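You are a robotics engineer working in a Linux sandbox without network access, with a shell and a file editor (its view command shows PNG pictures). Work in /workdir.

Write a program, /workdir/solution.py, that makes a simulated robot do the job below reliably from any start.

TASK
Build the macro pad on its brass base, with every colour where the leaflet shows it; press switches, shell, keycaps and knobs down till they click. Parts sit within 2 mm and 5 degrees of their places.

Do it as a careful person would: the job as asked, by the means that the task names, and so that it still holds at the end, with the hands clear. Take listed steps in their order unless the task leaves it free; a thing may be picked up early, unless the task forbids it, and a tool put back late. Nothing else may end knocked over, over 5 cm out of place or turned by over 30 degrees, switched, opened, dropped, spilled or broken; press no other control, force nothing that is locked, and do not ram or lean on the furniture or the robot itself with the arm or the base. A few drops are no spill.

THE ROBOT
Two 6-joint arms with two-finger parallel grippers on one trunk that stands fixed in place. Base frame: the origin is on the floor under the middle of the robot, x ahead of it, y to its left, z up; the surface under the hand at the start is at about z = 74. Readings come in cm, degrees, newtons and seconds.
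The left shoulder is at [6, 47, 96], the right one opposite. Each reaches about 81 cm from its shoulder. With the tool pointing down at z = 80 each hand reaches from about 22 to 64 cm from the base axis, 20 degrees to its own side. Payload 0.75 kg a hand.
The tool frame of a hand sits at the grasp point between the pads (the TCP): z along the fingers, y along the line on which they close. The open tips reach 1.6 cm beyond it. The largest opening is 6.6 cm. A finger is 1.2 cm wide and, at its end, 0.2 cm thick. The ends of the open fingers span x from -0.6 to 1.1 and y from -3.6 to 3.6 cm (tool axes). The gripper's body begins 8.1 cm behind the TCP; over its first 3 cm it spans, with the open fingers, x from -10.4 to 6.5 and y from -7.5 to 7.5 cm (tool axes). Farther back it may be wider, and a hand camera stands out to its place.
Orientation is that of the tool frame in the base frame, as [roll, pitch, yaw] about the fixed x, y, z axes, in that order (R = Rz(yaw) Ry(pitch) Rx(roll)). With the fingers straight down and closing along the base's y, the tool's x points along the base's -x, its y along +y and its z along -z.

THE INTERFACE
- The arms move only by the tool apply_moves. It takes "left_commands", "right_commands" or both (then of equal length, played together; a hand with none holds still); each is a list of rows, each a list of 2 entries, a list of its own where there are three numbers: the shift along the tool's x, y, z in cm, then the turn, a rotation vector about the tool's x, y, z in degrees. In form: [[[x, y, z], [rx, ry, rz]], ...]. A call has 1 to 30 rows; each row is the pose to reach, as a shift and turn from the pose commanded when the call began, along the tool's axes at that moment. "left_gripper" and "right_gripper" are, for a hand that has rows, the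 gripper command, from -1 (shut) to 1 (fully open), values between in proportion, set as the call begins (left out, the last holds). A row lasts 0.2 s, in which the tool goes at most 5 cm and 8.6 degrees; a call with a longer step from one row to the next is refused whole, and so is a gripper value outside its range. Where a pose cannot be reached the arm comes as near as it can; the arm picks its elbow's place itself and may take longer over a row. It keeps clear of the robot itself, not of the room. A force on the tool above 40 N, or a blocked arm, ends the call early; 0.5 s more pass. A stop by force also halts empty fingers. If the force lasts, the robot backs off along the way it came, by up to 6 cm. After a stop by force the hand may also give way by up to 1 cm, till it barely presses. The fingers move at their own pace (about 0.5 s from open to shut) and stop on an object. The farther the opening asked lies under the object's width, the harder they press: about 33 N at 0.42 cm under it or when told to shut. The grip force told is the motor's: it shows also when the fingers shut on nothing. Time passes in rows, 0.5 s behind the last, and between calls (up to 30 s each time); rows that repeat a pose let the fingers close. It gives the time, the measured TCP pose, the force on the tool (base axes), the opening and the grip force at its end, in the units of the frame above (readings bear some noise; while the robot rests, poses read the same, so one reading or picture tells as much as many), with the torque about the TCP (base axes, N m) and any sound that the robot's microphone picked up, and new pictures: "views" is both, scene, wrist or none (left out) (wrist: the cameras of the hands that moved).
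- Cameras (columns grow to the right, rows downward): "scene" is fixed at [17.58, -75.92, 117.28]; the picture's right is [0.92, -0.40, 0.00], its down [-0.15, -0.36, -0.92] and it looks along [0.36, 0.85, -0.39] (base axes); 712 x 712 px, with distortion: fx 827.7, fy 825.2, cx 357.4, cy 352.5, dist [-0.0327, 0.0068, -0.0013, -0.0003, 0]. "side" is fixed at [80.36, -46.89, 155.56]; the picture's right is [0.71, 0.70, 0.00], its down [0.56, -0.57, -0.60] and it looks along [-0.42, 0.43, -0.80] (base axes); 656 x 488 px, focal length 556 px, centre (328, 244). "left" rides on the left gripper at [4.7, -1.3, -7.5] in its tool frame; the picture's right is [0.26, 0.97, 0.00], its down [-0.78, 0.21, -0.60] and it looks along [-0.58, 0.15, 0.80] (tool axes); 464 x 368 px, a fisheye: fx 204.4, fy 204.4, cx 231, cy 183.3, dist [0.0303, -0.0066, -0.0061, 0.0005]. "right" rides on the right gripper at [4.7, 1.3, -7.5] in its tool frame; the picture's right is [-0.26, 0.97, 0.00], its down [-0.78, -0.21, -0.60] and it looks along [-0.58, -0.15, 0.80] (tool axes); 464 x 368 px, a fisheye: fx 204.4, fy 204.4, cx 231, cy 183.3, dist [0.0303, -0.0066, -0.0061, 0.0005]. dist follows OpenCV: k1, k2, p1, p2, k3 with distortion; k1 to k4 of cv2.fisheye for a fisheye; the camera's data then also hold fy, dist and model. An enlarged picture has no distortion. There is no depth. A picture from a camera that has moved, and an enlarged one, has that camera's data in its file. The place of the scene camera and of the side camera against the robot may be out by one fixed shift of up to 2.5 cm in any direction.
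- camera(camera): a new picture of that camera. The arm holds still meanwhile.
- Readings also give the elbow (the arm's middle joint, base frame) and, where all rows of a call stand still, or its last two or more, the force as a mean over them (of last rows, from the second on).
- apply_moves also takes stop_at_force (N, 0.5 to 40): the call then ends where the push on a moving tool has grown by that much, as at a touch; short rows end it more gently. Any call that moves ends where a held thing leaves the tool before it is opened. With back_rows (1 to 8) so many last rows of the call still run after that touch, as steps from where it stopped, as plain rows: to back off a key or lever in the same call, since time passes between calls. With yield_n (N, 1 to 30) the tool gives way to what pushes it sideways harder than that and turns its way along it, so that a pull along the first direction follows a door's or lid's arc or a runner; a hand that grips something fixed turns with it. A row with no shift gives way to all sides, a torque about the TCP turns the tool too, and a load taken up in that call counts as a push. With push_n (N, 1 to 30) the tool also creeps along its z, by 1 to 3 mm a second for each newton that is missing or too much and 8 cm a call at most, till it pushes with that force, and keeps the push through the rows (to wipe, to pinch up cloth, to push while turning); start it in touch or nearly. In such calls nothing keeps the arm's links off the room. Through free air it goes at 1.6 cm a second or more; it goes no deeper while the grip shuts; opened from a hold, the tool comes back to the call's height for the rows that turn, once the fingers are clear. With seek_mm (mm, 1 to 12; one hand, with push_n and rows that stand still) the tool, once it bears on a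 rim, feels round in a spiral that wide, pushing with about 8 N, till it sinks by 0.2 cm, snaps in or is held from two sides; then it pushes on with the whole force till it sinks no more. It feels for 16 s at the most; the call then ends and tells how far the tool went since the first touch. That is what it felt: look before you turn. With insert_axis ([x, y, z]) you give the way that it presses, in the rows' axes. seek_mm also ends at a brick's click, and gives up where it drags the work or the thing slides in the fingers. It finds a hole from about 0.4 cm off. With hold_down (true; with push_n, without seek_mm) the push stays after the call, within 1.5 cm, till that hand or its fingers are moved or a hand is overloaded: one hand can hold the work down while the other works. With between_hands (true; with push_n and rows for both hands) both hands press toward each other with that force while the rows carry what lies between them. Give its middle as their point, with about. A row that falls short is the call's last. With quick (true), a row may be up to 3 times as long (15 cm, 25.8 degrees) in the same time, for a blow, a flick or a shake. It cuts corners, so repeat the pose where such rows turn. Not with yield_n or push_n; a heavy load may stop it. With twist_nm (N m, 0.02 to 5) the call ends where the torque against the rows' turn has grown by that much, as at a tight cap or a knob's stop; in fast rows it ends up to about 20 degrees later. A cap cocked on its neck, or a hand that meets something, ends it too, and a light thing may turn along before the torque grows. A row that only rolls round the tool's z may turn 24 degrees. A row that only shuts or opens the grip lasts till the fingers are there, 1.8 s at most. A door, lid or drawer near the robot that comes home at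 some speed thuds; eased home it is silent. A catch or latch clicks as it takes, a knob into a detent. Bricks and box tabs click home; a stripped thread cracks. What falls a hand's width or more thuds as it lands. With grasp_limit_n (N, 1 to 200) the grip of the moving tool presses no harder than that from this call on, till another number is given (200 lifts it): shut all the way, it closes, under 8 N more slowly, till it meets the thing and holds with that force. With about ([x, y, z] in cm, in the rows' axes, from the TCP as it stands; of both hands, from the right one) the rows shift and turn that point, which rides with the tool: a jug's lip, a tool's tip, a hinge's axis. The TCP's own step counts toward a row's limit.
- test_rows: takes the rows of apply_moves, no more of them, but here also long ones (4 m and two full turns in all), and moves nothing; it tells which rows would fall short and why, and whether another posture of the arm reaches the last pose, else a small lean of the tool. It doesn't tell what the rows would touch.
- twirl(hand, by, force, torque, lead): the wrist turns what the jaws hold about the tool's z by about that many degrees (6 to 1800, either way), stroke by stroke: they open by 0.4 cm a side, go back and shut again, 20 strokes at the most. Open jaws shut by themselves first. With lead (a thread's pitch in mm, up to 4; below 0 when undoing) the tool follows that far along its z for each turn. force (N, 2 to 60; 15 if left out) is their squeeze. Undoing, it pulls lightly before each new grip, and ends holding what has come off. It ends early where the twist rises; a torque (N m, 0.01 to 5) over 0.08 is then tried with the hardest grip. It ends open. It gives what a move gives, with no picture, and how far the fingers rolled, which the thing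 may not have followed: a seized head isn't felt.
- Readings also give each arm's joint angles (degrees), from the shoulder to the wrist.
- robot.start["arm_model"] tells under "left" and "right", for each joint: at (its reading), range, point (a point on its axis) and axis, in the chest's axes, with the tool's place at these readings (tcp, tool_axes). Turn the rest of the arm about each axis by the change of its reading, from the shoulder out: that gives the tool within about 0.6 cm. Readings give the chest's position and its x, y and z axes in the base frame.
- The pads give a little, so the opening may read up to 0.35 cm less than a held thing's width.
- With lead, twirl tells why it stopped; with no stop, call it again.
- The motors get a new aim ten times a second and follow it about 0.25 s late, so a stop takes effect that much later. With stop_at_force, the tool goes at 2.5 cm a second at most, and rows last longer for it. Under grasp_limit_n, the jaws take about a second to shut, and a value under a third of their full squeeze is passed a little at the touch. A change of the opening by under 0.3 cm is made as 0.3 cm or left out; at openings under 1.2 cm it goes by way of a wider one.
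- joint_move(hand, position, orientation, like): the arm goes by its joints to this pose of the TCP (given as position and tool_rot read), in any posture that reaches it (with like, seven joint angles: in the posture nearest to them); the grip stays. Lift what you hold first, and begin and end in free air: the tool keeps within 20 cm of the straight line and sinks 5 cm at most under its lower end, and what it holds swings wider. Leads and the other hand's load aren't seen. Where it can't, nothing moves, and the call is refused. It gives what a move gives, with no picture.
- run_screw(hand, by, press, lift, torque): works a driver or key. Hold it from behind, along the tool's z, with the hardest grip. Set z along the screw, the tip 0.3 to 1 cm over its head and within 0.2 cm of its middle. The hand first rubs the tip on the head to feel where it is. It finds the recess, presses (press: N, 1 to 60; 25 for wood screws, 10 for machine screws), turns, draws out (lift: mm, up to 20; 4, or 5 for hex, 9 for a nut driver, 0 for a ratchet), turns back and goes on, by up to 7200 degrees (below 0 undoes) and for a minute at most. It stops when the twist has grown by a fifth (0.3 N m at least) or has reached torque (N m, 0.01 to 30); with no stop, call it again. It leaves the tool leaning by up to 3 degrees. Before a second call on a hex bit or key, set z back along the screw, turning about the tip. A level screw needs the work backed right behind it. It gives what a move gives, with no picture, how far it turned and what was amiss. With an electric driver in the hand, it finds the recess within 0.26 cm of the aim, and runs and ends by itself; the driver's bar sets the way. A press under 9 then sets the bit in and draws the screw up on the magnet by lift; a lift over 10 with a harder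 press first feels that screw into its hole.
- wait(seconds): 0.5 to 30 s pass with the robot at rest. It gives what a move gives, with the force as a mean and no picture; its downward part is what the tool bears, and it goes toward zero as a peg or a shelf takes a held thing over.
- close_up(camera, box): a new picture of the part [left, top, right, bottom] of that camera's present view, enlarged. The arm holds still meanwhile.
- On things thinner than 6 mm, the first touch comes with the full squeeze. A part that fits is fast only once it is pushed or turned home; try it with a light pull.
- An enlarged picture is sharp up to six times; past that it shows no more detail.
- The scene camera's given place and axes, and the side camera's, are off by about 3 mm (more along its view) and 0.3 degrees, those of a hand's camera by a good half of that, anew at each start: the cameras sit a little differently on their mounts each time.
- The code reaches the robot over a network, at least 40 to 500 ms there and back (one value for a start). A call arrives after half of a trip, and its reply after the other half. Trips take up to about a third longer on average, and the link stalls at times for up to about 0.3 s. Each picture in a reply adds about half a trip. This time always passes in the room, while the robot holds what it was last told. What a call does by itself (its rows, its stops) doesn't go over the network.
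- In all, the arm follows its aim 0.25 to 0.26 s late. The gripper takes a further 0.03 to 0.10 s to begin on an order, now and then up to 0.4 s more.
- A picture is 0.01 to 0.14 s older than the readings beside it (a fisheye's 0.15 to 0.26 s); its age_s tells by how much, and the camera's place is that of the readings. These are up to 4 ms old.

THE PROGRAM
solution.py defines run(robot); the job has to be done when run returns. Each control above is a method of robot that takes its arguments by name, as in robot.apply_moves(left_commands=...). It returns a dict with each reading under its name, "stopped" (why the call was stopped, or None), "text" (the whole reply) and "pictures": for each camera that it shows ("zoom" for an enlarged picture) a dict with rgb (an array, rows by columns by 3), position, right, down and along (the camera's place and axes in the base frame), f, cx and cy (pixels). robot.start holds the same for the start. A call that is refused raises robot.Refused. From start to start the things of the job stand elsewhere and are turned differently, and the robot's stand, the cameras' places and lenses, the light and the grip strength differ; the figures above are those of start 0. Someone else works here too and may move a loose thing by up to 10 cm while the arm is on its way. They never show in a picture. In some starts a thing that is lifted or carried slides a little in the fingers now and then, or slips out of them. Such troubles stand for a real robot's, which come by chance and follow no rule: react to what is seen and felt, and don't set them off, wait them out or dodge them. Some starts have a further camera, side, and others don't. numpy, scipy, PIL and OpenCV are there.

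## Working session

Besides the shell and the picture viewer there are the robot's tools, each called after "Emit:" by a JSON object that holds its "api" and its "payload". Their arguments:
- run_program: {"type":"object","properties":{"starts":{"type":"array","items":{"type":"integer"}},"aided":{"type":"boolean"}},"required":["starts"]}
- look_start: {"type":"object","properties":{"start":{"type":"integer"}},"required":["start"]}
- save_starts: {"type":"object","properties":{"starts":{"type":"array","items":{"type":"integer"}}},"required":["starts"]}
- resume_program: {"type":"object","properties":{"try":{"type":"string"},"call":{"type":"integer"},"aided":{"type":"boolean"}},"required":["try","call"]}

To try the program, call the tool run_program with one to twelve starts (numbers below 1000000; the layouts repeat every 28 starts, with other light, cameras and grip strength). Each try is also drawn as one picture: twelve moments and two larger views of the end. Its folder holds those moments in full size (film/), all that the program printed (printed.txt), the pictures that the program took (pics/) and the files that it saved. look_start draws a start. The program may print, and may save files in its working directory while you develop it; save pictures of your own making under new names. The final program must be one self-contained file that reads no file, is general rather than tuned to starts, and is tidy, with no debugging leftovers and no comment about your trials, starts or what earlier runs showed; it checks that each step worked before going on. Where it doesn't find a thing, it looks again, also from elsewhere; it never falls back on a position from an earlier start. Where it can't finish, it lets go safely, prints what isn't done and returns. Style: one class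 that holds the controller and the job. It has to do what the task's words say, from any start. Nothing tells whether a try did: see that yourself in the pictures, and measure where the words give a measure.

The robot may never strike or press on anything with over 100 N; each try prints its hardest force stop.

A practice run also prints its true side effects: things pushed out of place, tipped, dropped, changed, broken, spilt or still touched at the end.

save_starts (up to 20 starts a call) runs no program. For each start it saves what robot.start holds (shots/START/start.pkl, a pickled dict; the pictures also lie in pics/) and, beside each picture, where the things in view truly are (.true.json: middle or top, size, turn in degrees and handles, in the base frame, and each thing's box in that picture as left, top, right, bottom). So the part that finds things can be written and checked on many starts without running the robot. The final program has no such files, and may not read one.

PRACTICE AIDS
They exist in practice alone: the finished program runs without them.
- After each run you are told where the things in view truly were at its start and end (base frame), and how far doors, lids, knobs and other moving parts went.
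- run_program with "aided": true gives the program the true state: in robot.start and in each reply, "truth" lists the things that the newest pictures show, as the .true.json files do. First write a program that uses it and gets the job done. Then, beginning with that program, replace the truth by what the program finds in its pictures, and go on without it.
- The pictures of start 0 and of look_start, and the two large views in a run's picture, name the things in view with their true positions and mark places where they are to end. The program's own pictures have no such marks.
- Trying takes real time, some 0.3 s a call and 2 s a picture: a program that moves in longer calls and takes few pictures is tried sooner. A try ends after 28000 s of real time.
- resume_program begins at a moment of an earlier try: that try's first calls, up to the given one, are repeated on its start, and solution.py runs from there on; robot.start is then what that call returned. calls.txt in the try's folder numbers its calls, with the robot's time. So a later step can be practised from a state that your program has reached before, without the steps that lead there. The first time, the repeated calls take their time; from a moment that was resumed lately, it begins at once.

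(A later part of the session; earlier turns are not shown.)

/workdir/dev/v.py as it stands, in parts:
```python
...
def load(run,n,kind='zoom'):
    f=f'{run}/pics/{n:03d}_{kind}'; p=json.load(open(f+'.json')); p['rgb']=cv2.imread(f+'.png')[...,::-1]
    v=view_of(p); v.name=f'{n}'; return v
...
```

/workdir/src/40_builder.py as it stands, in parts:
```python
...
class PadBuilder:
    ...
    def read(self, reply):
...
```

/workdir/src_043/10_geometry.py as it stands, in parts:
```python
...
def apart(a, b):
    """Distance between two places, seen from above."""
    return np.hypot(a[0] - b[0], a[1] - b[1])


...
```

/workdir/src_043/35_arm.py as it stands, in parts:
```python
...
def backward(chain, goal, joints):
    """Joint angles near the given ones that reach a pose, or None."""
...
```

```bash
cd /workdir && cat lg.sh; cat dev/hook.py | head -150; ls runs | tail -30
```

```text
#!/bin/bash
# lg.sh run_start from to : log lines between two call numbers
d=$(ls -d /workdir/runs/*$1* | tail -1)
awk -v a=$2 -v b=$3 '{ if (match($0,/\[[0-9]+\]/)) n=substr($0,RSTART+1,RLENGTH-2)+0; if (n>=a && n<=b) print }' $d/log.txt | grep -v "${4:-MOVED}" | sed -e 's/^ *//' -e 's/  */ /g' -e 's/\[ /[/g' -e 's/ \]/]/g' | cut -c1-170


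import pickle, time, traceback
np.set_printoptions(precision=2,suppress=True,linewidth=220)
LOG=open('log.txt','w',buffering=1)
def say(*a): print(*a,file=LOG)
def draw(v,items,others=(),k=1):
    im=cv2.resize(v.rgb[...,::-1],None,fx=k,fy=k,interpolation=cv2.INTER_CUBIC)
    for i,(form,pose) in enumerate(items):
        s=seen_edges(v,form,pose,list(others)+[it for j,it in enumerate(items) if j!=i],4.0)
        for p in s.pixels: cv2.circle(im,tuple(np.round(((p+.5)*k-.5)*16).astype(int)),14,[(0,0,255),(255,0,255),(255,255,0)][i%3],-1,cv2.LINE_AA,4)
    return im
def p6(T): return np.r_[T[:3,3],turn_of(T@frame(turn=(0,0,-yaw_of(T))))[:2],yaw_of(T)]
class Dev(PadBuilder):
    def __init__(s,robot):
        s.n=0; s.truth={}; s.shots=0; s.t=0; s.log=[]; s.pics=0; s.depth=0; s.ctx=[]
        super().__init__(robot); s.note(robot.start)
    def note(s,r):
        held=[h.held.name for h in s.hands if h.held]
        for t in r.get('truth') or []:
            o=s.truth.get(t['name']); s.truth[t['name']]=t
            if o and 'size' in t and np.linalg.norm(np.subtract(o['centre'],t['centre']))>.45 and not any(all(w in t['name'].split() for w in n.split()) for n in held):
                say('   MOVED',s.n,t['name'],o['centre'],o['yaw'],'->',t['centre'],t['yaw'],'tilt',t['tilt'],t['foot_top_z'])
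        s.t=r.get('t',s.t)
    def call(s,control,**k):
        s.n+=1; r=super().call(control,**k); s.note(r)
        if 'left_position' in r:
            for h in s.hands: h.force=np.array(r[h.name+'_ft_force'])
            s.log.append((s.n,control,[(x.joints,x.force,x.tool,x.command) for x in s.hands]))
        for line in r['text'].split('\n'):
            if line.startswith('heard'): say('   SOUND',s.n,line[:200])
        if r.get('stopped'): say('   STOPPED',s.n,r['stopped'])
        return r
    def trd(s,name):
        for k,t in s.truth.items():
            if all(w in k.split() for w in name.split()): return t
    def true(s,name):
        t=s.trd(name); return frame((*t['centre'][:2],t['foot_top_z'][0]),(0,0,t['yaw'])) if t else None
    def err(s,thing):
        t=s.trd(thing.name)
        if not t: return ''
        return f"err {(p6(thing.pose)-p6(s.true(thing.name)))[[0,1,2,5]]} tilt {tilt_of(thing.pose):.1f}/{t['tilt']}"
    def picture(s,hand,box=None):
        v=super().picture(hand,box); s.pics+=1; v.index=s.pics; return v
    def match(s,hand,thing,views,guesses,doubt,others,*a):
        pose=guesses[0]; t=time.process_time(); f=super().match(hand,thing,views,guesses,doubt,others,*a); s.shots+=1; t=time.process_time()-t
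        if views:
            ims=[cv2.resize(draw(v,[(thing.form,f.pose)],others),(464,464)) for v in views]; cv2.imwrite(f'v{s.shots:03d}_m.jpg',np.hstack(ims),[cv2.IMWRITE_JPEG_QUALITY,85])
            pickle.dump(dict(views=[{k:x for k,x in vars(v).items() if k not in('rgb','slopes')} for v in views],form=thing.form if thing.kind=='base' else None,pose=pose,doubt=doubt,others=[p for _,p in others],opening=hand.opening,held=hand.held and hand.held.name,white=hand.white,found=f,name=thing.name,ctx=s.ctx[-1],true=s.trd(thing.name)),open(f'f{s.shots:03d}.pkl','wb'))
        say('  '*s.depth+f'[{s.n}] v{s.shots} {s.ctx[-1]} {thing.name}',p6(f.pose),'d',gap(pose,f.pose),f'{f.score:.2f} e{f.evidence:.0f} {t:.1f}s','' if f.ok else 'NO'); return f
    def lower(s,hand,goal,*a,**k):
        n=s.n; z=super().lower(hand,goal,*a,**k); say('  '*s.depth+f'[{s.n}] lower {s.n-n} {a}',gap(goal,s.where(hand)),hand.force,hand.opening); return z
    def bear(s,hand,force):
        z=hand.tool[2,3]; super().bear(hand,force); say('  '*s.depth+f'[{s.n}] bear {force} dz {hand.tool[2,3]-z:.2f}',hand.force,hand.opening)
    def keep(s,tag):
        d={k:v for k,v in vars(s).items() if k not in('robot','log')}
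        for x in s.hands: x.eye.slopes=None
        pickle.dump(d,open(f'state_{s.n}.pkl','wb')); say(f'== {tag}: call {s.n} t {s.t:.0f}')
def traced(name,loud):
    inner=getattr(PadBuilder,name)
    def f(s,*a,**k):
        thing=next((x for x in a if hasattr(x,'kind')),None)
        if name in('assemble','put_back'): s.keep(name+' '+thing.name)
        if loud: say('  '*s.depth+f'[{s.n}] > {name}',*[x.name for x in a if hasattr(x,'name')],*[x for x in a if isinstance(x,np.ndarray) and x.ndim==1],*[f'hold {p6(x.grip@frame(TIP)@inv(DOWN))} cost {x.cost:.2f}' for x in a if hasattr(x,'cost')])
        s.depth+=loud; s.ctx.append(name)
        try: r=inner(s,*a,**k)
        except Trouble as e:
            if not getattr(e,'told',0): e.told=1; say('  '*s.depth+f'[{s.n}] TROUBLE in {name}: {e}')
            raise
        finally: s.depth-=loud; s.ctx.pop()
        if name in('confirm','measure') and r: say('  '*s.depth+'   ',s.err(thing),'hand',a[0].error)
        if name=='seize': say('  '*s.depth+'    grip',a[0].opening,a[0].force)
        if name=='sits':
            A,B=s.true('base'),s.true(thing.name)
            say('  '*s.depth+'    SITS',r,*([p6(inv(A@thing.place)@B)[[0,1,2,5]],s.trd(thing.name)['tilt']] if A is not None and B is not None else []))
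        return r
    setattr(Dev,name,f)
for n in 'assemble put_back fetch track_down look_out seize drag haul insert tap recover let_go stir put_down lies_ready ready_pad'.split():
    if hasattr(PadBuilder,n): traced(n,1)
for n in 'examine confirm measure measure_grip sits pick search'.split(): traced(n,0)
def resumed(robot,path):
    b=Dev.__new__(Dev); vars(b).update(pickle.load(open('/workdir/runs/'+path+'.pkl','rb'))); b.robot=robot; b.log=[]; b.pics=0; b.mating=None; b.read(robot.start)
    for t,new in zip(b.things,things_of_the_job()):
        for k,v in vars(new).items():
            if not hasattr(t,k) or (t is not b.pad and (k in KINDS[t.kind] or k in('form','place'))): setattr(t,k,v)
    return b
def guarded(b,f):
    try: f()
    except Exception: say(traceback.format_exc()); print(traceback.format_exc()[-300:])
    finally: say('END',b.n,'t',b.t,'pics',b.pics,'cpu',time.process_time()); pickle.dump(b.log,open('joints.pkl','wb'))
035_start214
035_start220
035_start221
035_start222
036_start222
037_start183
037_start184
037_start185
037_start188
037_start189
037_start190
037_start202
037_start209
038_start202
039_start202
040_start202
041_start184
042_start184
043_start224
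043_start225
043_start231
043_start236
043_start237
043_start243
043_start244
043_start247
043_start248
043_start249
043_start250
043_start251
```

```bash
cd /workdir && tail -70 runs/043_start236/log.txt | cut -c1-220; cat runs/043_start236/printed.txt | tail -20
```

```text
   MOVED 1157 silver pad plate [41.1, 13.8, 76.0] -72.0 -> [41.9, 13.4, 76.0] -66.0 tilt 1 [75.7, 76.3]
   MOVED 1157 cream pad shell [41.0, 13.8, 75.9] -72.0 -> [42.0, 13.4, 76.0] -66.0 tilt 1 [75.1, 76.8]
   MOVED 1157 teal pad switch [39.1, 19.9, 76.3] -72.0 -> [39.3, 19.2, 76.4] -66.0 tilt 1 [75.5, 77.3]
   MOVED 1157 orange pad switch [39.7, 18.1, 76.3] -72.0 -> [40.1, 17.5, 76.4] -66.0 tilt 1 [75.5, 77.3]
   MOVED 1157 purple pad switch [40.3, 16.2, 76.3] -72.0 -> [40.9, 15.7, 76.4] -66.0 tilt 1 [75.5, 77.3]
   MOVED 1157 pink pad switch [40.9, 14.4, 76.3] -72.0 -> [41.7, 14.0, 76.4] -66.0 tilt 1 [75.5, 77.3]
   MOVED 1157 white pad switch [41.5, 12.6, 76.3] -72.0 -> [42.4, 12.2, 76.4] -66.0 tilt 1 [75.5, 77.3]
   MOVED 1157 red pad keycap [39.1, 19.9, 77.3] -73.0 -> [39.4, 19.2, 77.4] -66.0 tilt 1 [76.8, 78.0]
   MOVED 1157 yellow pad keycap [39.7, 18.1, 77.3] -72.0 -> [40.1, 17.5, 77.4] -66.0 tilt 1 [76.8, 78.0]
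   MOVED 1157 green pad keycap [40.3, 16.2, 77.3] -72.0 -> [40.9, 15.7, 77.4] -66.0 tilt 1 [76.8, 78.0]
   MOVED 1157 blue pad keycap [40.9, 14.4, 77.3] -72.0 -> [41.7, 14.0, 77.4] -66.0 tilt 1 [76.8, 78.0]
   MOVED 1157 grey pad keycap [41.5, 12.6, 77.3] -72.0 -> [42.5, 12.3, 77.4] -66.0 tilt 1 [76.8, 78.0]
   MOVED 1157 gold pad knob [42.3, 10.1, 77.6] -53.0 -> [43.6, 9.8, 77.7] -47.0 tilt 1 [76.9, 78.4]
   MOVED 1157 silver pad knob [43.1, 7.4, 77.6] -70.0 -> [44.7, 7.2, 77.7] -64.0 tilt 1 [76.9, 78.4]
   STOPPED 1157 stopped in row 6 (left hand): the force on the tool passed its limit at 40 N (the readings are from after the stop); the commanded pose is now the measured one
    [1157] > let_go left
    [1160] TROUBLE in drag: stopped in row 6 (left hand): the force on the tool passed its limit at 40 N (the readings are from after the stop); the commanded pose is now the measured one
[1160] > recover
== put_back brass base: call 1164 t 1848
[1164] > put_back brass base
  [1164] > drag left brass base
    [1164] > seize left brass base hold [  0.    0.    0.5   0.    0.  180. ] cost -0.25
      [1167] v289 measure brass base [ 41.94  12.66  73.99   0.05   0.01 -83.5 ] d [-0.3   0.3  -0.01  0.05  0.01 -0.68] 0.07 e-298 1.1s NO
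      [1167] v290 measure brass base [ 42.58  10.2   74.14  -0.24  -0.11 -81.57] d [ 0.64 -2.46  0.14 -0.3  -0.12  1.93] 0.07 e-272 2.4s NO
      [1167] TROUBLE in seize: the brass base isn't where it was
[1167] > recover
== put_back brass base: call 1167 t 1849
[1167] > put_back brass base
  [1167] > look_out left [42.24 12.36 74.  ]
  [1170] v291 confirm brass base [ 41.83  12.87  74.06   0.04  -0.19 -65.62] d [-0.14  0.24  0.06  0.04 -0.19 -0.21] 0.68 e358 0.2s 
      err [-0.14 -0.54  0.    0.38] tilt 0.0/0 hand [ 0.08 -0.15 -0.08 -1.9   0.4  -0.35]
  [1170] > drag left brass base
    [1170] > seize left brass base hold [  0.    0.    0.5   0.    0.  180. ] cost -0.25
      [1173] v292 measure brass base [ 41.87  13.    73.95  -0.41   1.2  -65.95] d [ 0.11  0.14 -0.05 -0.42  1.2  -0.33] 0.66 e686 0.4s 
      [1173] v293 measure brass base [ 41.86  12.99  73.95  -0.49   1.41 -65.96] d [-0.01 -0.    0.   -0.07  0.21 -0.01] 0.67 e697 2.1s 
          err [ 0.1  -0.37  0.    0.31] tilt 0.0/0 hand [ 0.06 -0.17 -0.02 -0.87 -0.12 -0.11]
      [1178] lower 5 (np.float64(4.47), 0.2) [-0.    0.13  4.36  0.53  0.41 -0.13] [-1.   0.2  1.2] 6.61
      [1180] v294 measure brass base [ 41.97  13.03  73.98  -0.04   0.36 -65.9 ] d [-0.03  0.   -0.02 -0.05  0.36 -0.21] 0.63 e661 0.3s 
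          err [ 0.12 -0.37  0.    0.24] tilt 0.0/0 hand [ 0.07 -0.17 -0.   -0.63 -0.3  -0.04]
      [1189] lower 9 (0, 0.08) [ 0.03 -0.08 -0.14  0.23  0.18 -0.18] [ 1.7 -1.8  0.3] 6.61
        grip 5.17 [-0.7  0.5  1. ]
   MOVED 1191 silver pad knob [44.7, 7.2, 77.6] -64.0 -> [44.2, 7.3, 77.6] -66.0 tilt 0 [76.9, 78.4]
   MOVED 1192 green pad board [41.7, 13.5, 76.7] -68.0 -> [42.3, 13.2, 76.8] -64.0 tilt 3 [75.6, 78.1]
   MOVED 1192 silver pad plate [41.7, 13.5, 75.9] -68.0 -> [42.3, 13.2, 76.1] -64.0 tilt 3 [75.7, 76.4]
   MOVED 1192 cream pad shell [41.7, 13.6, 75.9] -68.0 -> [42.2, 13.3, 76.0] -64.0 tilt 3 [75.1, 77.0]
   MOVED 1192 teal pad switch [39.3, 19.5, 76.3] -68.0 -> [39.5, 19.0, 76.4] -64.0 tilt 3 [75.5, 77.4]
   MOVED 1192 orange pad switch [40.0, 17.7, 76.3] -68.0 -> [40.3, 17.3, 76.4] -64.0 tilt 3 [75.5, 77.4]
   MOVED 1192 purple pad switch [40.7, 15.9, 76.3] -68.0 -> [41.2, 15.6, 76.4] -64.0 tilt 3 [75.5, 77.4]
   MOVED 1192 pink pad switch [41.4, 14.2, 76.3] -68.0 -> [42.0, 13.9, 76.4] -65.0 tilt 3 [75.5, 77.4]
   MOVED 1192 white pad switch [42.1, 12.4, 76.3] -68.0 -> [42.8, 12.1, 76.4] -64.0 tilt 3 [75.5, 77.4]
   MOVED 1192 red pad keycap [39.3, 19.5, 77.3] -69.0 -> [39.6, 19.0, 77.4] -65.0 tilt 3 [76.8, 78.1]
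   MOVED 1192 yellow pad keycap [40.0, 17.7, 77.3] -68.0 -> [40.4, 17.3, 77.4] -65.0 tilt 3 [76.8, 78.1]
   MOVED 1192 green pad keycap [40.7, 15.9, 77.3] -68.0 -> [41.2, 15.6, 77.4] -64.0 tilt 3 [76.8, 78.1]
   MOVED 1192 blue pad keycap [41.4, 14.2, 77.3] -68.0 -> [42.0, 13.9, 77.4] -65.0 tilt 3 [76.8, 78.1]
   MOVED 1192 grey pad keycap [42.1, 12.4, 77.3] -68.0 -> [42.9, 12.2, 77.4] -65.0 tilt 3 [76.8, 78.1]
   MOVED 1192 gold pad knob [43.1, 9.9, 77.6] -49.0 -> [44.0, 9.7, 77.7] -46.0 tilt 3 [76.9, 78.5]
   MOVED 1192 silver pad knob [44.2, 7.3, 77.6] -66.0 -> [45.2, 7.2, 77.7] -63.0 tilt 3 [76.9, 78.5]
   STOPPED 1192 stopped in row 6 (left hand): the force on the tool passed its limit at 40 N (the readings are from after the stop); the commanded pose is now the measured one
    [1192] > let_go left
    [1195] TROUBLE in drag: stopped in row 6 (left hand): the force on the tool passed its limit at 40 N (the readings are from after the stop); the commanded pose is now the measured one
[1195] > recover
== put_back brass base: call 1199 t 1906
[1199] > put_back brass base
  [1199] > drag left brass base
    [1199] > seize left brass base hold [  0.    0.    0.5   0.    0.  180. ] cost -0.25
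      [1202] v295 measure brass base [ 42.52  11.88  73.99   0.02  -0.02 -81.07] d [-0.14 -0.27 -0.01  0.02 -0.02  0.66] 0.06 e-305 0.9s NO
      [1202] v296 measure brass base [ 42.35   8.88  74.01  -0.2    0.22 -77.49] d [-0.17 -3.    0.01 -0.21  0.24  3.58] 0.09 e-241 3.1s NO
      [1202] TROUBLE in seize: the brass base isn't where it was
[1202] > recover
END 1203 t 1917.0 pics 331 cpu 191.221619878
Try 1: the orange switch doesn't lie in its place.
Try 2: the orange switch doesn't sit in the fingers as it should.
Try 1: the cream shell isn't where it was.
Try 1: stopped in row 17 (left hand): the force on the tool passed its limit at 40 N (the readings are from after the stop); the commanded pose is now the measured one.
Try 2: the brass base isn't where it was.
Try 3: stopped in row 6 (left hand): the force on the tool passed its limit at 40 N (the readings are from after the stop); the commanded pose is now the measured one.
Try 4: the brass base isn't where it was.
Try 5: stopped in row 6 (left hand): the force on the tool passed its limit at 40 N (the readings are from after the stop); the commanded pose is now the measured one.
Try 6: the brass base isn't where it was.
Not done: putting the brass base back.
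```

```bash
cd /workdir && grep -n "== put_back" runs/043_start236/log.txt; awk '/== put_back black case/{f=1} f' runs/043_start236/log.txt | grep -v "pad switch\|pad keycap\|pad knob\|pad board\|pad plate\|pad shell" | head -50 | cut -c1-200; grep -n "haul\|> drag" runs/043_start236/log.txt; ls runs/043_start236 | grep -v "^[fv][0-9]\|state"
```

```text
772:== put_back black case tray: call 1086 t 1709
774:== put_back black key tray: call 1086 t 1709
789:== put_back brass base: call 1106 t 1742
835:== put_back brass base: call 1132 t 1796
843:== put_back brass base: call 1135 t 1797
877:== put_back brass base: call 1164 t 1848
885:== put_back brass base: call 1167 t 1849
920:== put_back brass base: call 1199 t 1906
== put_back black case tray: call 1086 t 1709
[1086] > put_back black case tray
== put_back black key tray: call 1086 t 1709
[1086] > put_back black key tray
  [1086] > haul black key tray
    [1086] > drag right black key tray
      [1086] > seize right black key tray hold [ 0.   -8.6   0.75  0.    0.    0.  ] cost -0.75
        [1090] v276 measure black key tray [ 42.63 -19.28  73.67  -0.28   0.07 -88.1 ] d [-0.95  0.   -0.33 -0.28  0.07  0.98] 0.79 e150 0.1s 
        [1090] v277 measure black key tray [ 42.63 -19.28  73.67  -0.29   0.07 -88.1 ] d [-0.    0.    0.   -0.01  0.    0.01] 0.79 e150 0.1s 
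            err [ 0.3  -0.08 -0.   -1.61] tilt 0.0/0 hand [ 0.17  0.04 -0.07 -0.2  -0.67 -1.31]
        [1094] lower 3 (np.float64(1.25), 0.2) [ 0.02 -0.11  1.22  0.    0.06  0.1 ] [-2.  -1.7  2. ] 2.51
        [1097] lower 3 (0, 0.08) [ 0.06  0.03 -0.1   0.01 -0.14 -0.1 ] [-0.4 -0.1  0.7] 2.51
          grip 0.23 [-0.5 -1.5  2.7]
      [1100] > let_go right
      [1106] v278 measure black key tray [ 51.25 -11.84  73.79   0.33   0.42 -88.88] d [-0.19 -0.28 -0.21  0.33  0.42  0.43] 0.80 e270 0.1s 
      [1106] v279 measure black key tray [ 51.24 -11.84  73.79   0.33   0.41 -88.88] d [-0. -0. -0.  0. -0.  0.] 0.80 e270 0.1s 
          err [ 0.05 -0.01 -0.    0.01] tilt 0.0/0 hand [ 0.18  0.07 -0.04 -0.31 -0.77 -1.27]
== put_back brass base: call 1106 t 1742
[1106] > put_back brass base
  [1106] > drag left brass base
    [1106] > seize left brass base hold [  0.    0.    0.5   0.    0.  180. ] cost -0.25
      [1110] v280 measure brass base [ 29.13  -2.34  73.98   0.19  -1.09 -89.64] d [ 0.1  -0.04 -0.02  0.2  -1.11  0.06] 0.68 e718 0.3s 
      [1110] v281 measure brass base [ 29.16  -2.34  73.98   0.23  -1.77 -89.61] d [ 0.03  0.   -0.    0.04 -0.68  0.03] 0.70 e752 2.0s 
          err [ 0.13 -0.25 -0.    0.34] tilt 0.0/0 hand [ 0.15 -0.09  0.04 -1.52  0.08 -0.72]
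      [1114] lower 4 (np.float64(4.47), 0.2) [-0.05 -0.07  4.46  0.46  0.11 -0.08] [ 0.1 -2.   0.9] 6.42
      [1116] v282 measure brass base [ 29.05  -2.37  73.99   0.04  -0.6  -89.7 ] d [ 0.02 -0.02 -0.01  0.05 -0.62 -0.04] 0.68 e746 0.2s 
          err [ 0.11 -0.25 -0.    0.34] tilt 0.0/0 hand [ 0.16 -0.08  0.05 -1.94  0.25 -0.7 ]
      [1122] lower 6 (0, 0.08) [0.02 0.   0.01 1.25 0.57 0.12] [0.5 0.6 1.6] 6.42
        grip 5.17 [ 1.5 -2.9 10.1]
   STOPPED 1125 stopped in row 17 (left hand): the force on the tool passed its limit at 40 N (the readings are from after the stop); the commanded pose is now the measured one
    [1125] > let_go left
    [1128] TROUBLE in drag: stopped in row 17 (left hand): the force on the tool passed its limit at 40 N (the readings are from after the stop); the commanded pose is now the measured one
[1128] > recover
== put_back brass base: call 1132 t 1796
[1132] > put_back brass base
  [1132] > drag left brass base
    [1132] > seize left brass base hold [  0.    0.    0.5   0.    0.  180. ] cost -0.25
      [1135] v283 measure brass base [ 41.51  13.13  73.97   0.23   0.02 -87.07] d [-0.03  0.38 -0.03  0.23  0.02 -0.58] 0.07 e-295 1.0s NO
      [1135] v284 measure brass base [ 41.34  11.09  73.83   0.61   0.14 -83.91] d [-0.17 -2.04 -0.15  0.38  0.1   3.16] 0.09 e-249 2.9s NO
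      [1135] TROUBLE in seize: the brass base isn't where it was
[1135] > recover
== put_back brass base: call 1135 t 1797
[1135] > put_back brass base
  [1135] > look_out left [41.54 12.75 74.  ]
  [1138] v285 confirm brass base [ 41.26  13.22  74.12   0.24  -1.62 -70.88] d [-0.01  0.2   0.12  0.22 -1.63  1.08] 0.67 e358 0.2s 
      err [-0.57 -0.57  0.    0.12] tilt 0.0/0 hand [ 0.17 -0.08 -0.04 -3.13  1.22 -0.7 ]
  [1138] > drag left brass base
    [1138] > seize left brass base hold [  0.    0.    0.5   0.    0.  180. ] cost -0.25
      [1141] v286 measure brass base [ 41.09  13.35  73.99  -0.28   1.43 -71.22] d [ 0.45  0.21 -0.02 -0.29  1.44 -0.33] 0.72 e779 0.3s 
      [1141] v287 measure brass base [ 41.07  13.34  73.99  -0.35   1.7  -71.22] d [-0.01 -0.    0.   -0.07  0.27 -0.01] 0.72 e786 1.8s 
67:    [67] > drag left brass base
164:  [211] > haul black key tray
165:    [211] > drag right black key tray
776:  [1086] > haul black key tray
777:    [1086] > drag right black key tray
791:  [1106] > drag left brass base
837:  [1132] > drag left brass base
848:  [1138] > drag left brass base
879:  [1164] > drag left brass base
890:  [1170] > drag left brass base
922:  [1199] > drag left brass base
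calls.txt
film
film.png
joints.pkl
log.txt
pics
printed.txt
solution.py
```

```bash
cd /workdir && sed -n 1,100p runs/043_start236/log.txt | grep -v "pad switch\|pad keycap\|pad knob\|MOVED.*board" | grep "tray\|base\|MOVED" | cut -c1-180 | head -50; grep "MOVED.*tray" runs/043_start236/log.txt | cut -c1-150; grep "MOVED 112[3-5].*base" runs/043_start236/log.txt
```

```text
[10] v1 confirm brass base [ 49.07  15.02  74.18   0.36  -0.79 -89.19] d [-0.12  0.15  0.18  0.36 -0.79 -0.87] 0.69 e448 0.1s 
[32] v8 confirm black case tray [ 55.92 -12.19  73.28  -2.68  -0.93 -88.23] d [-0.13 -1.54 -0.72 -2.67 -0.95 -0.74] 0.32 e58 0.5s NO
[32] v9 confirm black case tray [  55.8   -12.9    74.13   -3.8    -0.47 -178.46] d [-0.25 -2.25  0.13 -3.8  -0.51 -1.  ] 0.40 e93 0.5s NO
[38] v10 confirm black case tray [ 48.01 -11.52  73.42   0.26   0.14 -89.34] d [ 0.51 -0.87 -0.58  0.26  0.14  0.44] 0.19 e-81 0.5s NO
[38] v11 confirm black case tray [  48.8   -13.02   72.48    0.54   -0.63 -178.96] d [ 1.3  -2.37 -1.52  0.54 -0.64  0.83] 0.24 e-19 0.6s NO
[42] v12 confirm black case tray [ 47.01 -11.65  74.02   1.12  -0.25 -88.88] d [-0.29 -0.05  0.02  1.12 -0.26  0.9 ] 0.19 e-89 0.6s NO
[42] v13 confirm black case tray [  48.    -12.84   73.8     0.24   -1.54 -179.54] d [ 0.7  -1.24 -0.2   0.24 -1.54  0.25] 0.31 e64 0.7s NO
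[46] v14 confirm black case tray [ 47.72 -11.72  73.43   0.21   0.59 -89.31] d [ 0.17 -0.47 -0.57  0.21  0.59  0.48] 0.19 e-51 0.4s NO
[46] v15 confirm black case tray [  48.03  -12.61   73.97    0.12   -0.63 -179.11] d [ 0.48 -1.36 -0.03  0.11 -0.63  0.68] 0.34 e71 0.3s NO
[50] v16 confirm black case tray [ 55.74 -11.17  73.55   0.63  -0.   -88.89] d [ 0.89 -0.27 -0.45  0.63 -0.01  0.9 ] 0.41 e164 0.6s NO
[50] v17 confirm black case tray [  54.25  -12.12   74.52    0.52   -0.22 -178.93] d [-0.6  -1.22  0.52  0.51 -0.23  0.86] 0.39 e152 0.5s NO
[67] v30 confirm black key tray [ 50.97 -11.47  73.75   0.29   1.   -88.2 ] d [ 0.1  -0.14 -0.25 -0.11  1.54  1.46] 0.90 e263 0.1s 
    [67] > drag left brass base
      [67] > seize left brass base hold [  0.    0.    0.5   0.    0.  180. ] cost -0.25
        [72] v31 measure brass base [ 49.02  14.97  73.91   0.5   -0.25 -89.48] d [ 0.27  0.08 -0.09  0.5  -0.25 -0.27] 0.67 e516 0.3s 
        [72] v32 measure brass base [ 49.02  14.97  73.91   0.5   -0.26 -89.48] d [ 0.   -0.   -0.    0.   -0.01 -0.  ] 0.68 e517 1.4s 
        [77] v33 measure brass base [ 48.92  14.84  74.02  -0.01  -0.16 -90.07] d [ 0.01 -0.04  0.02 -0.01 -0.16 -0.05] 0.61 e496 0.1s 
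      [91] v34 measure brass base [ 28.86  -2.16  73.96   0.     0.23 -89.6 ] d [-0.05  0.13 -0.04  0.    0.23 -0.56] 0.66 e489 0.2s 
      [91] v35 measure brass base [ 28.86  -2.16  73.96  -0.     0.34 -89.6 ] d [-0.   -0.    0.   -0.01  0.1   0.  ] 0.66 e491 1.1s 
    [95] v36 measure brass base [ 28.91  -2.23  73.94  -0.12   0.16 -89.16] d [ 0.01  0.03 -0.06 -0.12  0.16  0.14] 0.65 e481 0.1s 
    [95] v37 measure brass base [ 28.9   -2.23  73.93  -0.2    0.56 -89.17] d [-0.    0.   -0.01 -0.08  0.4  -0.  ] 0.65 e485 1.1s 
    [99] v38 measure brass base [ 28.86  -2.27  74.01  -0.03   0.03 -89.4 ] d [-0.04 -0.02  0.01 -0.02  0.03 -0.1 ] 0.63 e503 0.1s 
    [99] v39 measure brass base [ 28.86  -2.27  74.01  -0.02   0.08 -89.4 ] d [-0.   -0.    0.    0.    0.05 -0.  ] 0.63 e504 1.3s 
    [123] v45 measure brass base [ 28.88  -2.28  74.05   0.29   0.1  -89.34] d [-0.01 -0.03  0.05  0.3   0.09 -0.01] 0.63 e202 0.1s 
    [123] v46 measure brass base [ 28.88  -2.28  74.04   0.31   0.14 -89.36] d [-0.   -0.   -0.    0.02  0.04 -0.01] 0.63 e202 0.9s 
   MOVED 205 black case parts tray [55.0, 41.5, 74.7] -90.0 -> [51.9, 23.2, 74.7] -128.0 tilt 0 [74.0, 75.4]
```

View /workdir/runs/043_start236/film.png

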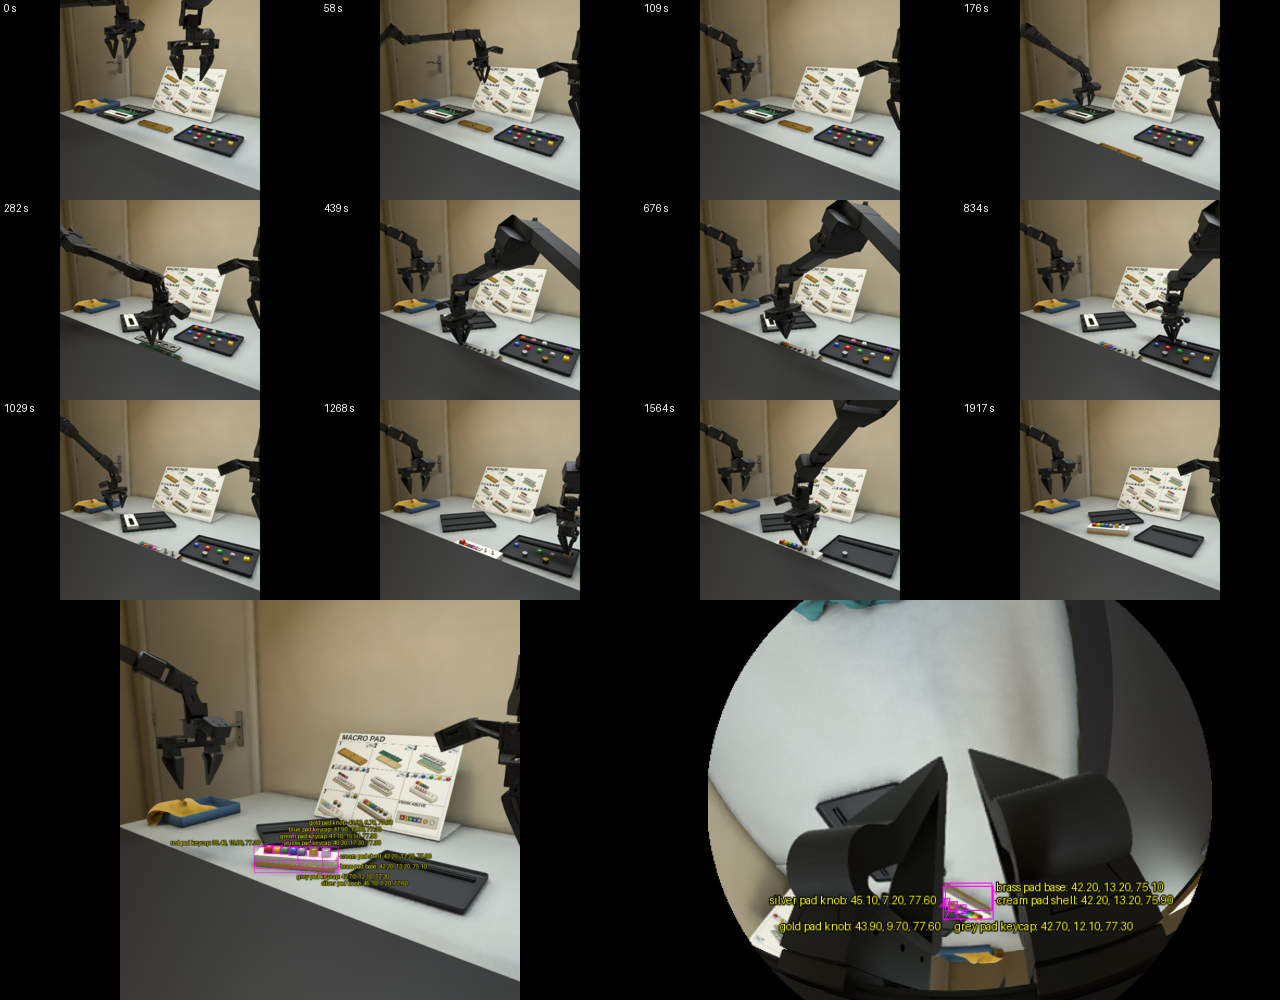

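```bash
cd /workdir && ./lg.sh 043_start236 99 206 xxxx | cut -c1-165 | head -100
```

```text
[99] v38 measure brass base [28.86 -2.27 74.01 -0.03 0.03 -89.4] d [-0.04 -0.02 0.01 -0.02 0.03 -0.1] 0.63 e503 0.1s 
[99] v39 measure brass base [28.86 -2.27 74.01 -0.02 0.08 -89.4] d [-0. -0. 0. 0. 0.05 -0.] 0.63 e504 1.3s 
err [-0. -0.26 -0. 0.69] tilt 0.0/0 hand [0.01 -0.1 0.08 -1.17 0.46 -0.26]
[99] > seize left green board hold [0. 0. -0.3 0. 0. 180.] cost -0.24
[104] v40 measure green board [55.01 41.45 75.33 0.39 -0.47 -89.82] d [0.02 -0.05 0.11 0.38 0.35 -0.05] 0.74 e385 0.1s 
[104] v41 measure green board [55.01 41.44 75.33 0.42 -0.35 -89.82] d [0. -0. 0. 0.03 0.12 0.] 0.74 e389 0.6s 
err [0.02 -0.05 0.07 0.17] tilt 0.7/0 hand [0.01 -0.08 0.02 -1.34 0.27 -0.28]
[106] lower 2 (np.float64(3.25), 0.2) [-0.07 0.07 3.32 -0.18 -0.11 0.05] [-2.1 0.1 2.8] 5.4
[108] v42 measure green board [55.05 41.39 75.28 0.17 -0.49 -89.85] d [0.03 -0.05 0.02 -0.01 0.17 -0.02] 0.74 e457 0.1s 
err [0.04 -0.09 0.07 0.16] tilt 0.7/0 hand [-0.01 -0.06 0.01 -1.49 0.06 -0.28]
[113] lower 5 (0, 0.08) [0.02 -0.02 -0.12 -0.28 -0.46 -0.13] [-1.7 0.2 0.4] 5.4
grip 4.07 [1.8 -0.4 2.5]
[117] v43 measure_grip green board [55.07 41.43 75.96 0.12 -0.58 -90.27] d [0.11 0.01 0.03 0.02 -0.18 -0.43] 0.71 e345 0.1s 
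[117] > insert left green board
[121] v44 measure_grip green board [33.48 -1.93 78.56 0.68 0.81 -89.13] d [0. 0. -0.03 -0.03 0.35 -0.02] 0.74 e371 0.1s 
[123] v45 measure brass base [28.88 -2.28 74.05 0.29 0.1 -89.34] d [-0.01 -0.03 0.05 0.3 0.09 -0.01] 0.63 e202 0.1s 
[123] v46 measure brass base [28.88 -2.28 74.04 0.31 0.14 -89.36] d [-0. -0. -0. 0.02 0.04 -0.01] 0.63 e202 0.9s 
err [-0. -0.25 -0. 0.48] tilt 0.0/0 hand [0.02 -0.09 0.06 -1.17 0.38 -0.48]
[129] lower 5 (3.0, 0.1) [-0.08 0.02 2.83 0.55 0.26 -0.19] [-0.2 1.1 0.1] 4.07
[132] lower 3 (1.8, 0.12) [-0.09 -0.01 1.77 0.25 0.25 -0.19] [0.4 -1.1 1.4] 4.07
[134] v47 measure_grip green board [28.8 -2.26 77.27 0.31 0.34 -89.68] d [-0. -0. 0. 0.07 0.08 0.02] 0.74 e377 0.1s 
[134] v48 measure brass base [28.9 -2.25 74. -0.01 0.01 -89.52] d [0. 0. 0. 0. 0. 0.] 0.00 e0 0.0s NO
[136] lower 2 (1.0, 0.04) [0.03 0.01 0.97 0.42 0.14 0.13] [-1.7 4.2 0.2] 4.07
[141] lower 5 (0.0, 0.2, 0.5, 0.4) [0.03 -0.07 0.1 0.62 0.24 -0.07] [-1.3 3.4 10.7] 4.07
[142] bear 8 dz -0.01 [-0.9 2.6 16.7] 4.07
[142] > let_go left
[147] v49 measure brass base [28.88 -2.3 74.04 0.12 0.16 -89.72] d [-0.02 -0.05 0.04 0.13 0.15 -0.21] 0.66 e750 0.2s 
err [-0.01 -0.29 -0. 0.36] tilt 0.0/0 hand [0.02 -0.07 0.03 -1.1 0.23 -0.41]
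[149] v50 measure green board [28.89 -2.29 75.5 0.08 0.09 -89.69] d [-0.04 0.04 -0.1 -0.42 -0.26 0.09] 0.74 e402 0.2s 
[149] v51 measure green board [28.89 -2.29 75.5 0.08 0.12 -89.69] d [0. 0. -0. -0.01 0.03 0.] 0.74 e399 1.0s 
err [0.02 -0.31 0.01 0.29] tilt 0.1/0 hand [0.04 -0.09 0.03 -1.11 0.24 -0.43]
SITS True [0. 0. 0. 0.] 0
== assemble silver plate: call 149 t 236
[149] > assemble silver plate
[149] > lies_ready left silver plate
[149] > ready_pad left
[149] > seize left silver plate hold [0. 0. 0.05 0. 0. 180.] cost -0.24
[154] v52 measure silver plate [63.18 41.42 75.31 0.62 -1.06 -89.67] d [0.06 -0.01 0.03 0.64 -0.66 0.34] 0.68 e429 0.5s 
[154] v53 measure silver plate [63.18 41.42 75.31 0.62 -1.4 -89.67] d [0. 0. -0. 0.01 -0.33 -0.01] 0.68 e429 1.4s 
err [0.06 -0.09 0.1 0.15] tilt 0.7/0 hand [0.05 -0.08 0.03 -1.44 0.57 -0.6]
[157] lower 3 (np.float64(1.05), 0.2) [-0.15 -0.09 0.82 0.03 0.8 -0.16] [0.7 -0.6 0.4] 5.4
[159] v54 measure silver plate [63.16 41.4 75.29 0.25 -0.72 -89.9] d [0. -0.01 -0.01 -0.04 -0.04 -0.04] 0.69 e461 0.2s 
err [0.06 -0.09 0.1 0.11] tilt 0.7/0 hand [0.05 -0.08 0.04 -1.46 0.6 -0.61]
[162] lower 3 (0, 0.08) [-0. 0.03 -0.11 0.26 1.14 -0.23] [-4.5 0.7 0.3] 5.4
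grip 4.07 [-5.6 1.5 0.8]
[166] v55 measure_grip silver plate [62.85 41.44 75.33 0.35 -0.24 -89.58] d [0.04 -0.01 0.01 0. -0.25 0.3] 0.66 e404 0.4s 
[166] v56 measure_grip silver plate [62.85 41.44 75.33 0.35 -0.27 -89.58] d [0.04 -0.01 0.01 0. -0.28 0.3] 0.66 e404 1.1s 
[166] > insert left silver plate
MOVED 168 cream pad shell [46.8, 39.2, 76.0] 91.0 -> [44.1, 26.4, 76.0] 53.0 tilt 0 [75.2, 76.8]
[170] v57 measure_grip silver plate [33.34 -2.04 78.45 0.74 0.81 -89.52] d [-0. -0. -0.01 -0.09 0.37 -0.] 0.68 e426 0.4s 
[172] v58 measure brass base [28.97 -2.3 74. 0.54 0.54 -89.65] d [0.06 0.02 0.01 0.55 0.53 0.11] 0.73 e352 0.2s 
[172] v59 measure brass base [28.97 -2.3 74. 0.59 0.67 -89.66] d [-0. 0. -0. 0.05 0.12 -0.01] 0.73 e351 1.2s 
err [0.02 -0.31 -0. 0.26] tilt 0.0/0 hand [0.03 -0.09 0.03 -1.13 0.16 -0.53]
[175] lower 2 (3.0, 0.1) [0.02 -0.05 2.89 -0.26 -0.04 0.25] [-2.1 4.5 0.] 4.07
[182] lower 7 (1.75, 0.12) [-0.03 0.03 1.34 0.43 0.26 -0.06] [-1. 1.1 0.1] 4.07
[184] v60 measure_grip silver plate [28.89 -2.27 77. 0.44 0.32 -89.84] d [0. -0. 0. 0.02 0.05 -0.03] 0.67 e412 0.4s 
[184] v61 measure_grip silver plate [28.89 -2.27 77. 0.44 0.31 -89.84] d [0. -0. 0. 0.02 0.05 -0.03] 0.67 e413 1.1s 
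[185] v62 measure brass base [28.95 -2.26 74.06 0.4 -0.97 -89.67] d [0.03 0.05 0.06 0.41 -0.99 0.07] 0.52 e15 0.2s 
err [0.02 -0.31 -0. 0.21] tilt 0.0/0 hand [0.03 -0.11 0.01 -1.37 0.17 -0.59]
[190] lower 5 (0.95, 0.04) [-0. -0.01 0.93 0.35 0.23 -0.22] [0. -0.4 0.] 4.07
[195] lower 5 (0.0, 0.2, 0.5, 0.4) [0.05 -0.06 0.08 0.46 0.13 0.18] [0. 3.2 4.3] 4.07
[196] bear 8 dz -0.07 [0.7 -0.2 17.1] 4.07
[196] > let_go left
[201] v63 measure brass base [28.93 -2.31 74.01 -0.08 -0.06 -89.71] d [0.01 0.01 0.01 -0.07 -0.07 0.08] 0.67 e899 0.2s 
err [0.02 -0.31 -0. 0.27] tilt 0.0/0 hand [0.03 -0.11 0. -1.4 0.24 -0.6]
[203] v64 measure silver plate [28.91 -2.3 75.68 0.13 -0.44 -89.81] d [-0.04 0.02 -0. -0.22 -0.58 -0.21] 0.71 e448 0.2s 
[203] v65 measure silver plate [28.91 -2.3 75.68 0.13 -0.47 -89.81] d [0. 0. -0. -0. -0.04 -0.] 0.71 e448 0.9s 
err [0.03 -0.31 -0.02 0.2] tilt 0.4/0 hand [0.04 -0.12 0. -1.41 0.25 -0.59]
SITS True [0. 0. 0.04 0.] 0
== assemble teal switch: call 203 t 321
[203] > assemble teal switch
[203] > lies_ready right teal switch
[203] > ready_pad right
MOVED 205 black case parts tray [55.0, 41.5, 74.7] -90.0 -> [51.9, 23.2, 74.7] -128.0 tilt 0 [74.0, 75.4]
```

```bash
cd /workdir && cat tmp/j.py; python3 -W ignore tmp/j.py 043_start236 0 161 170; sed -n 163,170p runs/043_start236/calls.txt | cut -c1-1500
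```

```text
exec(open('/workdir/dev/rf.py').read())
run=sorted(glob.glob(f'/workdir/runs/*{sys.argv[1]}*'))[-1]; h=int(sys.argv[2]); a,b=map(int,sys.argv[3:5])
st=pickle.load(open(sorted(glob.glob(run+'/state_*'))[0],'rb')); ch=st['hands'][h].chain
LAG=np.array([-0.06,-1.15,-0.3,0,0,0]); J=pickle.load(open(run+'/joints.pkl','rb'))
for k in range(1,len(J)-1):
    n=J[k][0]
    if a<=n<=b:
        q0,_,_,_=J[k-1][2][h]; q,f,T,C0=J[k][2][h]; C=J[k+1][2][h][3]; aim0=backward(ch,C0,q); aim=backward(ch,C,q)
        print(n,'p',T[:3,3],'dq',q-q0,'daim',aim-aim0,'slack',aim-q-LAG,f.round())
161 p [63.2  41.06 77.04] dq [-0.05  0.62 -0.44  0.03  0.02  0.05] daim [-0.01  0.3  -0.   -0.01 -0.06  0.01] slack [-0.12  0.37  0.13 -0.06 -0.11  0.01] [3. 0. 0.]
162 p [63.09 41.12 76.73] dq [-0.01  0.68 -0.75 -0.11  0.79 -0.08] daim [-0.01  0.38 -0.    0.01  0.11  0.04] slack [-0.12  0.07  0.89  0.06 -0.79  0.13] [-4.  1.  0.]
163 p [63.15 41.12 76.74] dq [ 0.   -0.03  0.03 -0.03 -0.2   0.31] daim [0. 0. 0. 0. 0. 0.] slack [-0.12  0.1   0.85  0.09 -0.59 -0.18] [-6.  2.  1.]
164 p [62.82 41.17 76.75] dq [-0.01 -0.26  0.51 -0.    0.46  0.  ] daim [ 0.01 -2.11 -0.64  0.04  1.71 -0.05] slack [-0.1  -1.75 -0.3   0.14  0.66 -0.23] [ 7. -1. -2.]
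167 p [62.69 41.19 76.86] dq [-0.02 -0.08 -0.05  0.06  0.53 -0.05] daim [-0.   -0.29 -0.1   0.02  0.49 -0.  ] slack [-0.08 -1.96 -0.34  0.1   0.62 -0.19] [ 5. -1. -3.]
168 p [33.33 -2.31 79.89] dq [54.55 -3.8   1.51  1.8   2.94 53.99] daim [54.81 -3.96  1.65  1.86  2.41 54.16] slack [ 0.18 -2.11 -0.2   0.16  0.1  -0.01] [ 1. -0. -3.]
163 262.8 s apply_moves
164 264.1 s apply_moves
165 264.2 s close_up
166 264.5 s close_up
167 267.4 s apply_moves
168 273.1 s apply_moves
169 273.4 s close_up
170 273.6 s close_up
```

```bash
cd /workdir
cat > tmp/sl.py <<'E'
exec(open('/workdir/dev/rf.py').read())
LAG=np.array([-0.06,-1.15,-0.3,0,0,0])
for run in sorted(glob.glob(f'/workdir/runs/{sys.argv[1]}*')):
    st=pickle.load(open(sorted(glob.glob(run+'/state_*'))[0],'rb')); J=pickle.load(open(run+'/joints.pkl','rb'))
    out=[]
    for h in (0,1):
        ch=st['hands'][h].chain; up=[]; dn=[]
        for k in range(1,len(J)-1):
            q0=J[k-1][2][h][0]; q,f,T,C0=J[k][2][h]; C=J[k+1][2][h][3]
            if J[k][1]!='apply_moves' or abs(q[1]-q0[1])<.5 or abs(q[0]-q0[0])>1: continue
            aim=backward(ch,C,q)
            if aim is None: continue
            r=apart(T[:3,3],ch.points[1]); s=(aim-q-LAG)
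            if abs(f).max()<6: (up if q[1]<q0[1] else dn).append((r,s[1],s[2]))
        up,dn=np.array(up),np.array(dn)
        def b(a,lo,hi):
            m=(a[:,0]>=lo)&(a[:,0]<hi)
            return f'{np.median(a[m,1]):5.2f}({m.sum():2d})' if m.any() else '    -    '
        out.append(' '.join(b(up,*x) for x in((0,42),(42,50),(50,55),(55,70)))+' | '+' '.join(b(dn,*x) for x in((0,50),(50,70))))
    print(run[-3:],'L',out[0],' R',out[1])
E
python3 -W ignore tmp/sl.py 043; python3 -W ignore tmp/sl.py 035
```

```text
224 L -1.13( 3) -1.32( 4) -1.82( 2) -2.10( 8) |  0.96(13)  0.57(23)  R     -     -1.44(20) -1.70(19) -1.87( 2) |  0.79(30)  0.69(44)
225 L -1.02( 6) -1.28( 2) -1.87( 6) -1.79( 8) |  0.99(19)  0.44(26)  R -0.94( 5) -1.30(27) -1.77(20)     -     |  1.05(62)  0.87(37)
231 L -1.18( 3) -1.44( 4) -1.77( 8) -1.97( 3) |  0.83(18)  0.43(19)  R -1.20( 4) -1.48(22) -1.74(21) -1.74( 2) |  0.69(50)  0.51(31)
236 L -1.19( 1) -1.58( 5) -1.62(13)     -     |  0.77(21)  0.57(22)  R -1.19( 5) -1.62(20) -1.73(25) -1.90(11) |  0.75(51)  0.63(45)
237 L -1.33( 1) -1.27( 4) -1.66( 7) -1.93( 1) |  0.84( 9)  0.58(19)  R -1.16( 1) -1.30(17) -1.63(19) -1.72( 8) |  0.76(39)  0.63(39)
243 L -1.14( 1) -1.39( 6) -1.73(10) -1.66( 6) |  0.97(16)  0.38(33)  R -1.28( 3) -1.60(18) -1.82(22) -1.81( 3) |  0.69(42)  0.54(45)
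244 L -0.92( 4) -1.57( 5) -1.92( 7) -1.44( 2) |  1.04(17)  0.66(20)  R -1.26( 2) -1.59( 7) -1.82(15) -1.86( 6) |  0.85(15)  0.65(26)
247 L -1.34( 3) -1.42( 2) -1.59(10) -1.63( 2) |  0.93( 9)  0.74(25)  R -0.94( 3) -1.40(17) -1.59(16) -1.72( 9) |  0.83(50)  0.56(38)
248 L -1.25( 3) -1.28( 4) -1.72(11) -1.78( 3) |  0.94(16)  0.65(24)  R -1.32( 5) -1.62(19) -1.85(23) -1.73(20) |  0.42(62)  0.28(75)
249 L -0.35( 1) -1.24( 7) -1.78(10) -1.94( 2) |  0.75(12)  0.55(28)  R -1.32( 7) -1.50(18) -1.86(16) -1.82( 7) |  0.88(44)  0.68(32)
250 L     -     -1.38( 5) -1.73( 6) -1.88( 2) |  0.92( 7)  0.61(19)  R -1.02( 1) -1.47(20) -1.87(21) -1.92( 7) |  0.81(44)  0.46(45)
251 L     -     -1.49( 4) -1.78( 4) -1.86( 6) |  0.68(10)  0.46(26)  R -1.13( 2) -1.12( 2) -1.73(19) -1.79( 5) |  0.95(10)  0.60(39)
197 L -0.94( 7) -1.58( 2) -1.83( 4) -1.88( 8) |  1.03(16)  0.62(22)  R -1.17( 5) -1.34(29) -1.67(24) -2.00( 1) |  0.92(54)  0.90(37)
199 L -1.27( 2) -1.22( 2) -1.65(23) -1.79( 7) |  0.89(11)  0.64(51)  R     -     -0.97(22) -1.47(30) -1.81( 6) |  1.02(34)  0.69(59)
200 L -1.05( 3) -1.40( 5) -1.78( 8) -1.85( 4) |  0.83(13)  0.67(26)  R     -     -1.42(22) -1.82(27) -2.00( 5) |  0.85(41)  0.58(44)Traceback (most recent call last):
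  File "/workdir/tmp/sl.py", line 19, in <module>
    out.append(' '.join(b(up,*x) for x in((0,42),(42,50),(50,55),(55,70)))+' | '+' '.join(b(dn,*x) for x in((0,50),(50,70))))
               ~~~~~~~~^^^^^^^^^^^^^^^^^^^^^^^^^^^^^^^^^^^^^^^^^^^^^^^^^^^
  File "/workdir/tmp/sl.py", line 19, in <genexpr>
    out.append(' '.join(b(up,*x) for x in((0,42),(42,50),(50,55),(55,70)))+' | '+' '.join(b(dn,*x) for x in((0,50),(50,70))))
                        ~^^^^^^^
  File "/workdir/tmp/sl.py", line 17, in b
    m=(a[:,0]>=lo)&(a[:,0]<hi)
       ~^^^^^
IndexError: too many indices for array: array is 1-dimensional, but 2 were indexed
```

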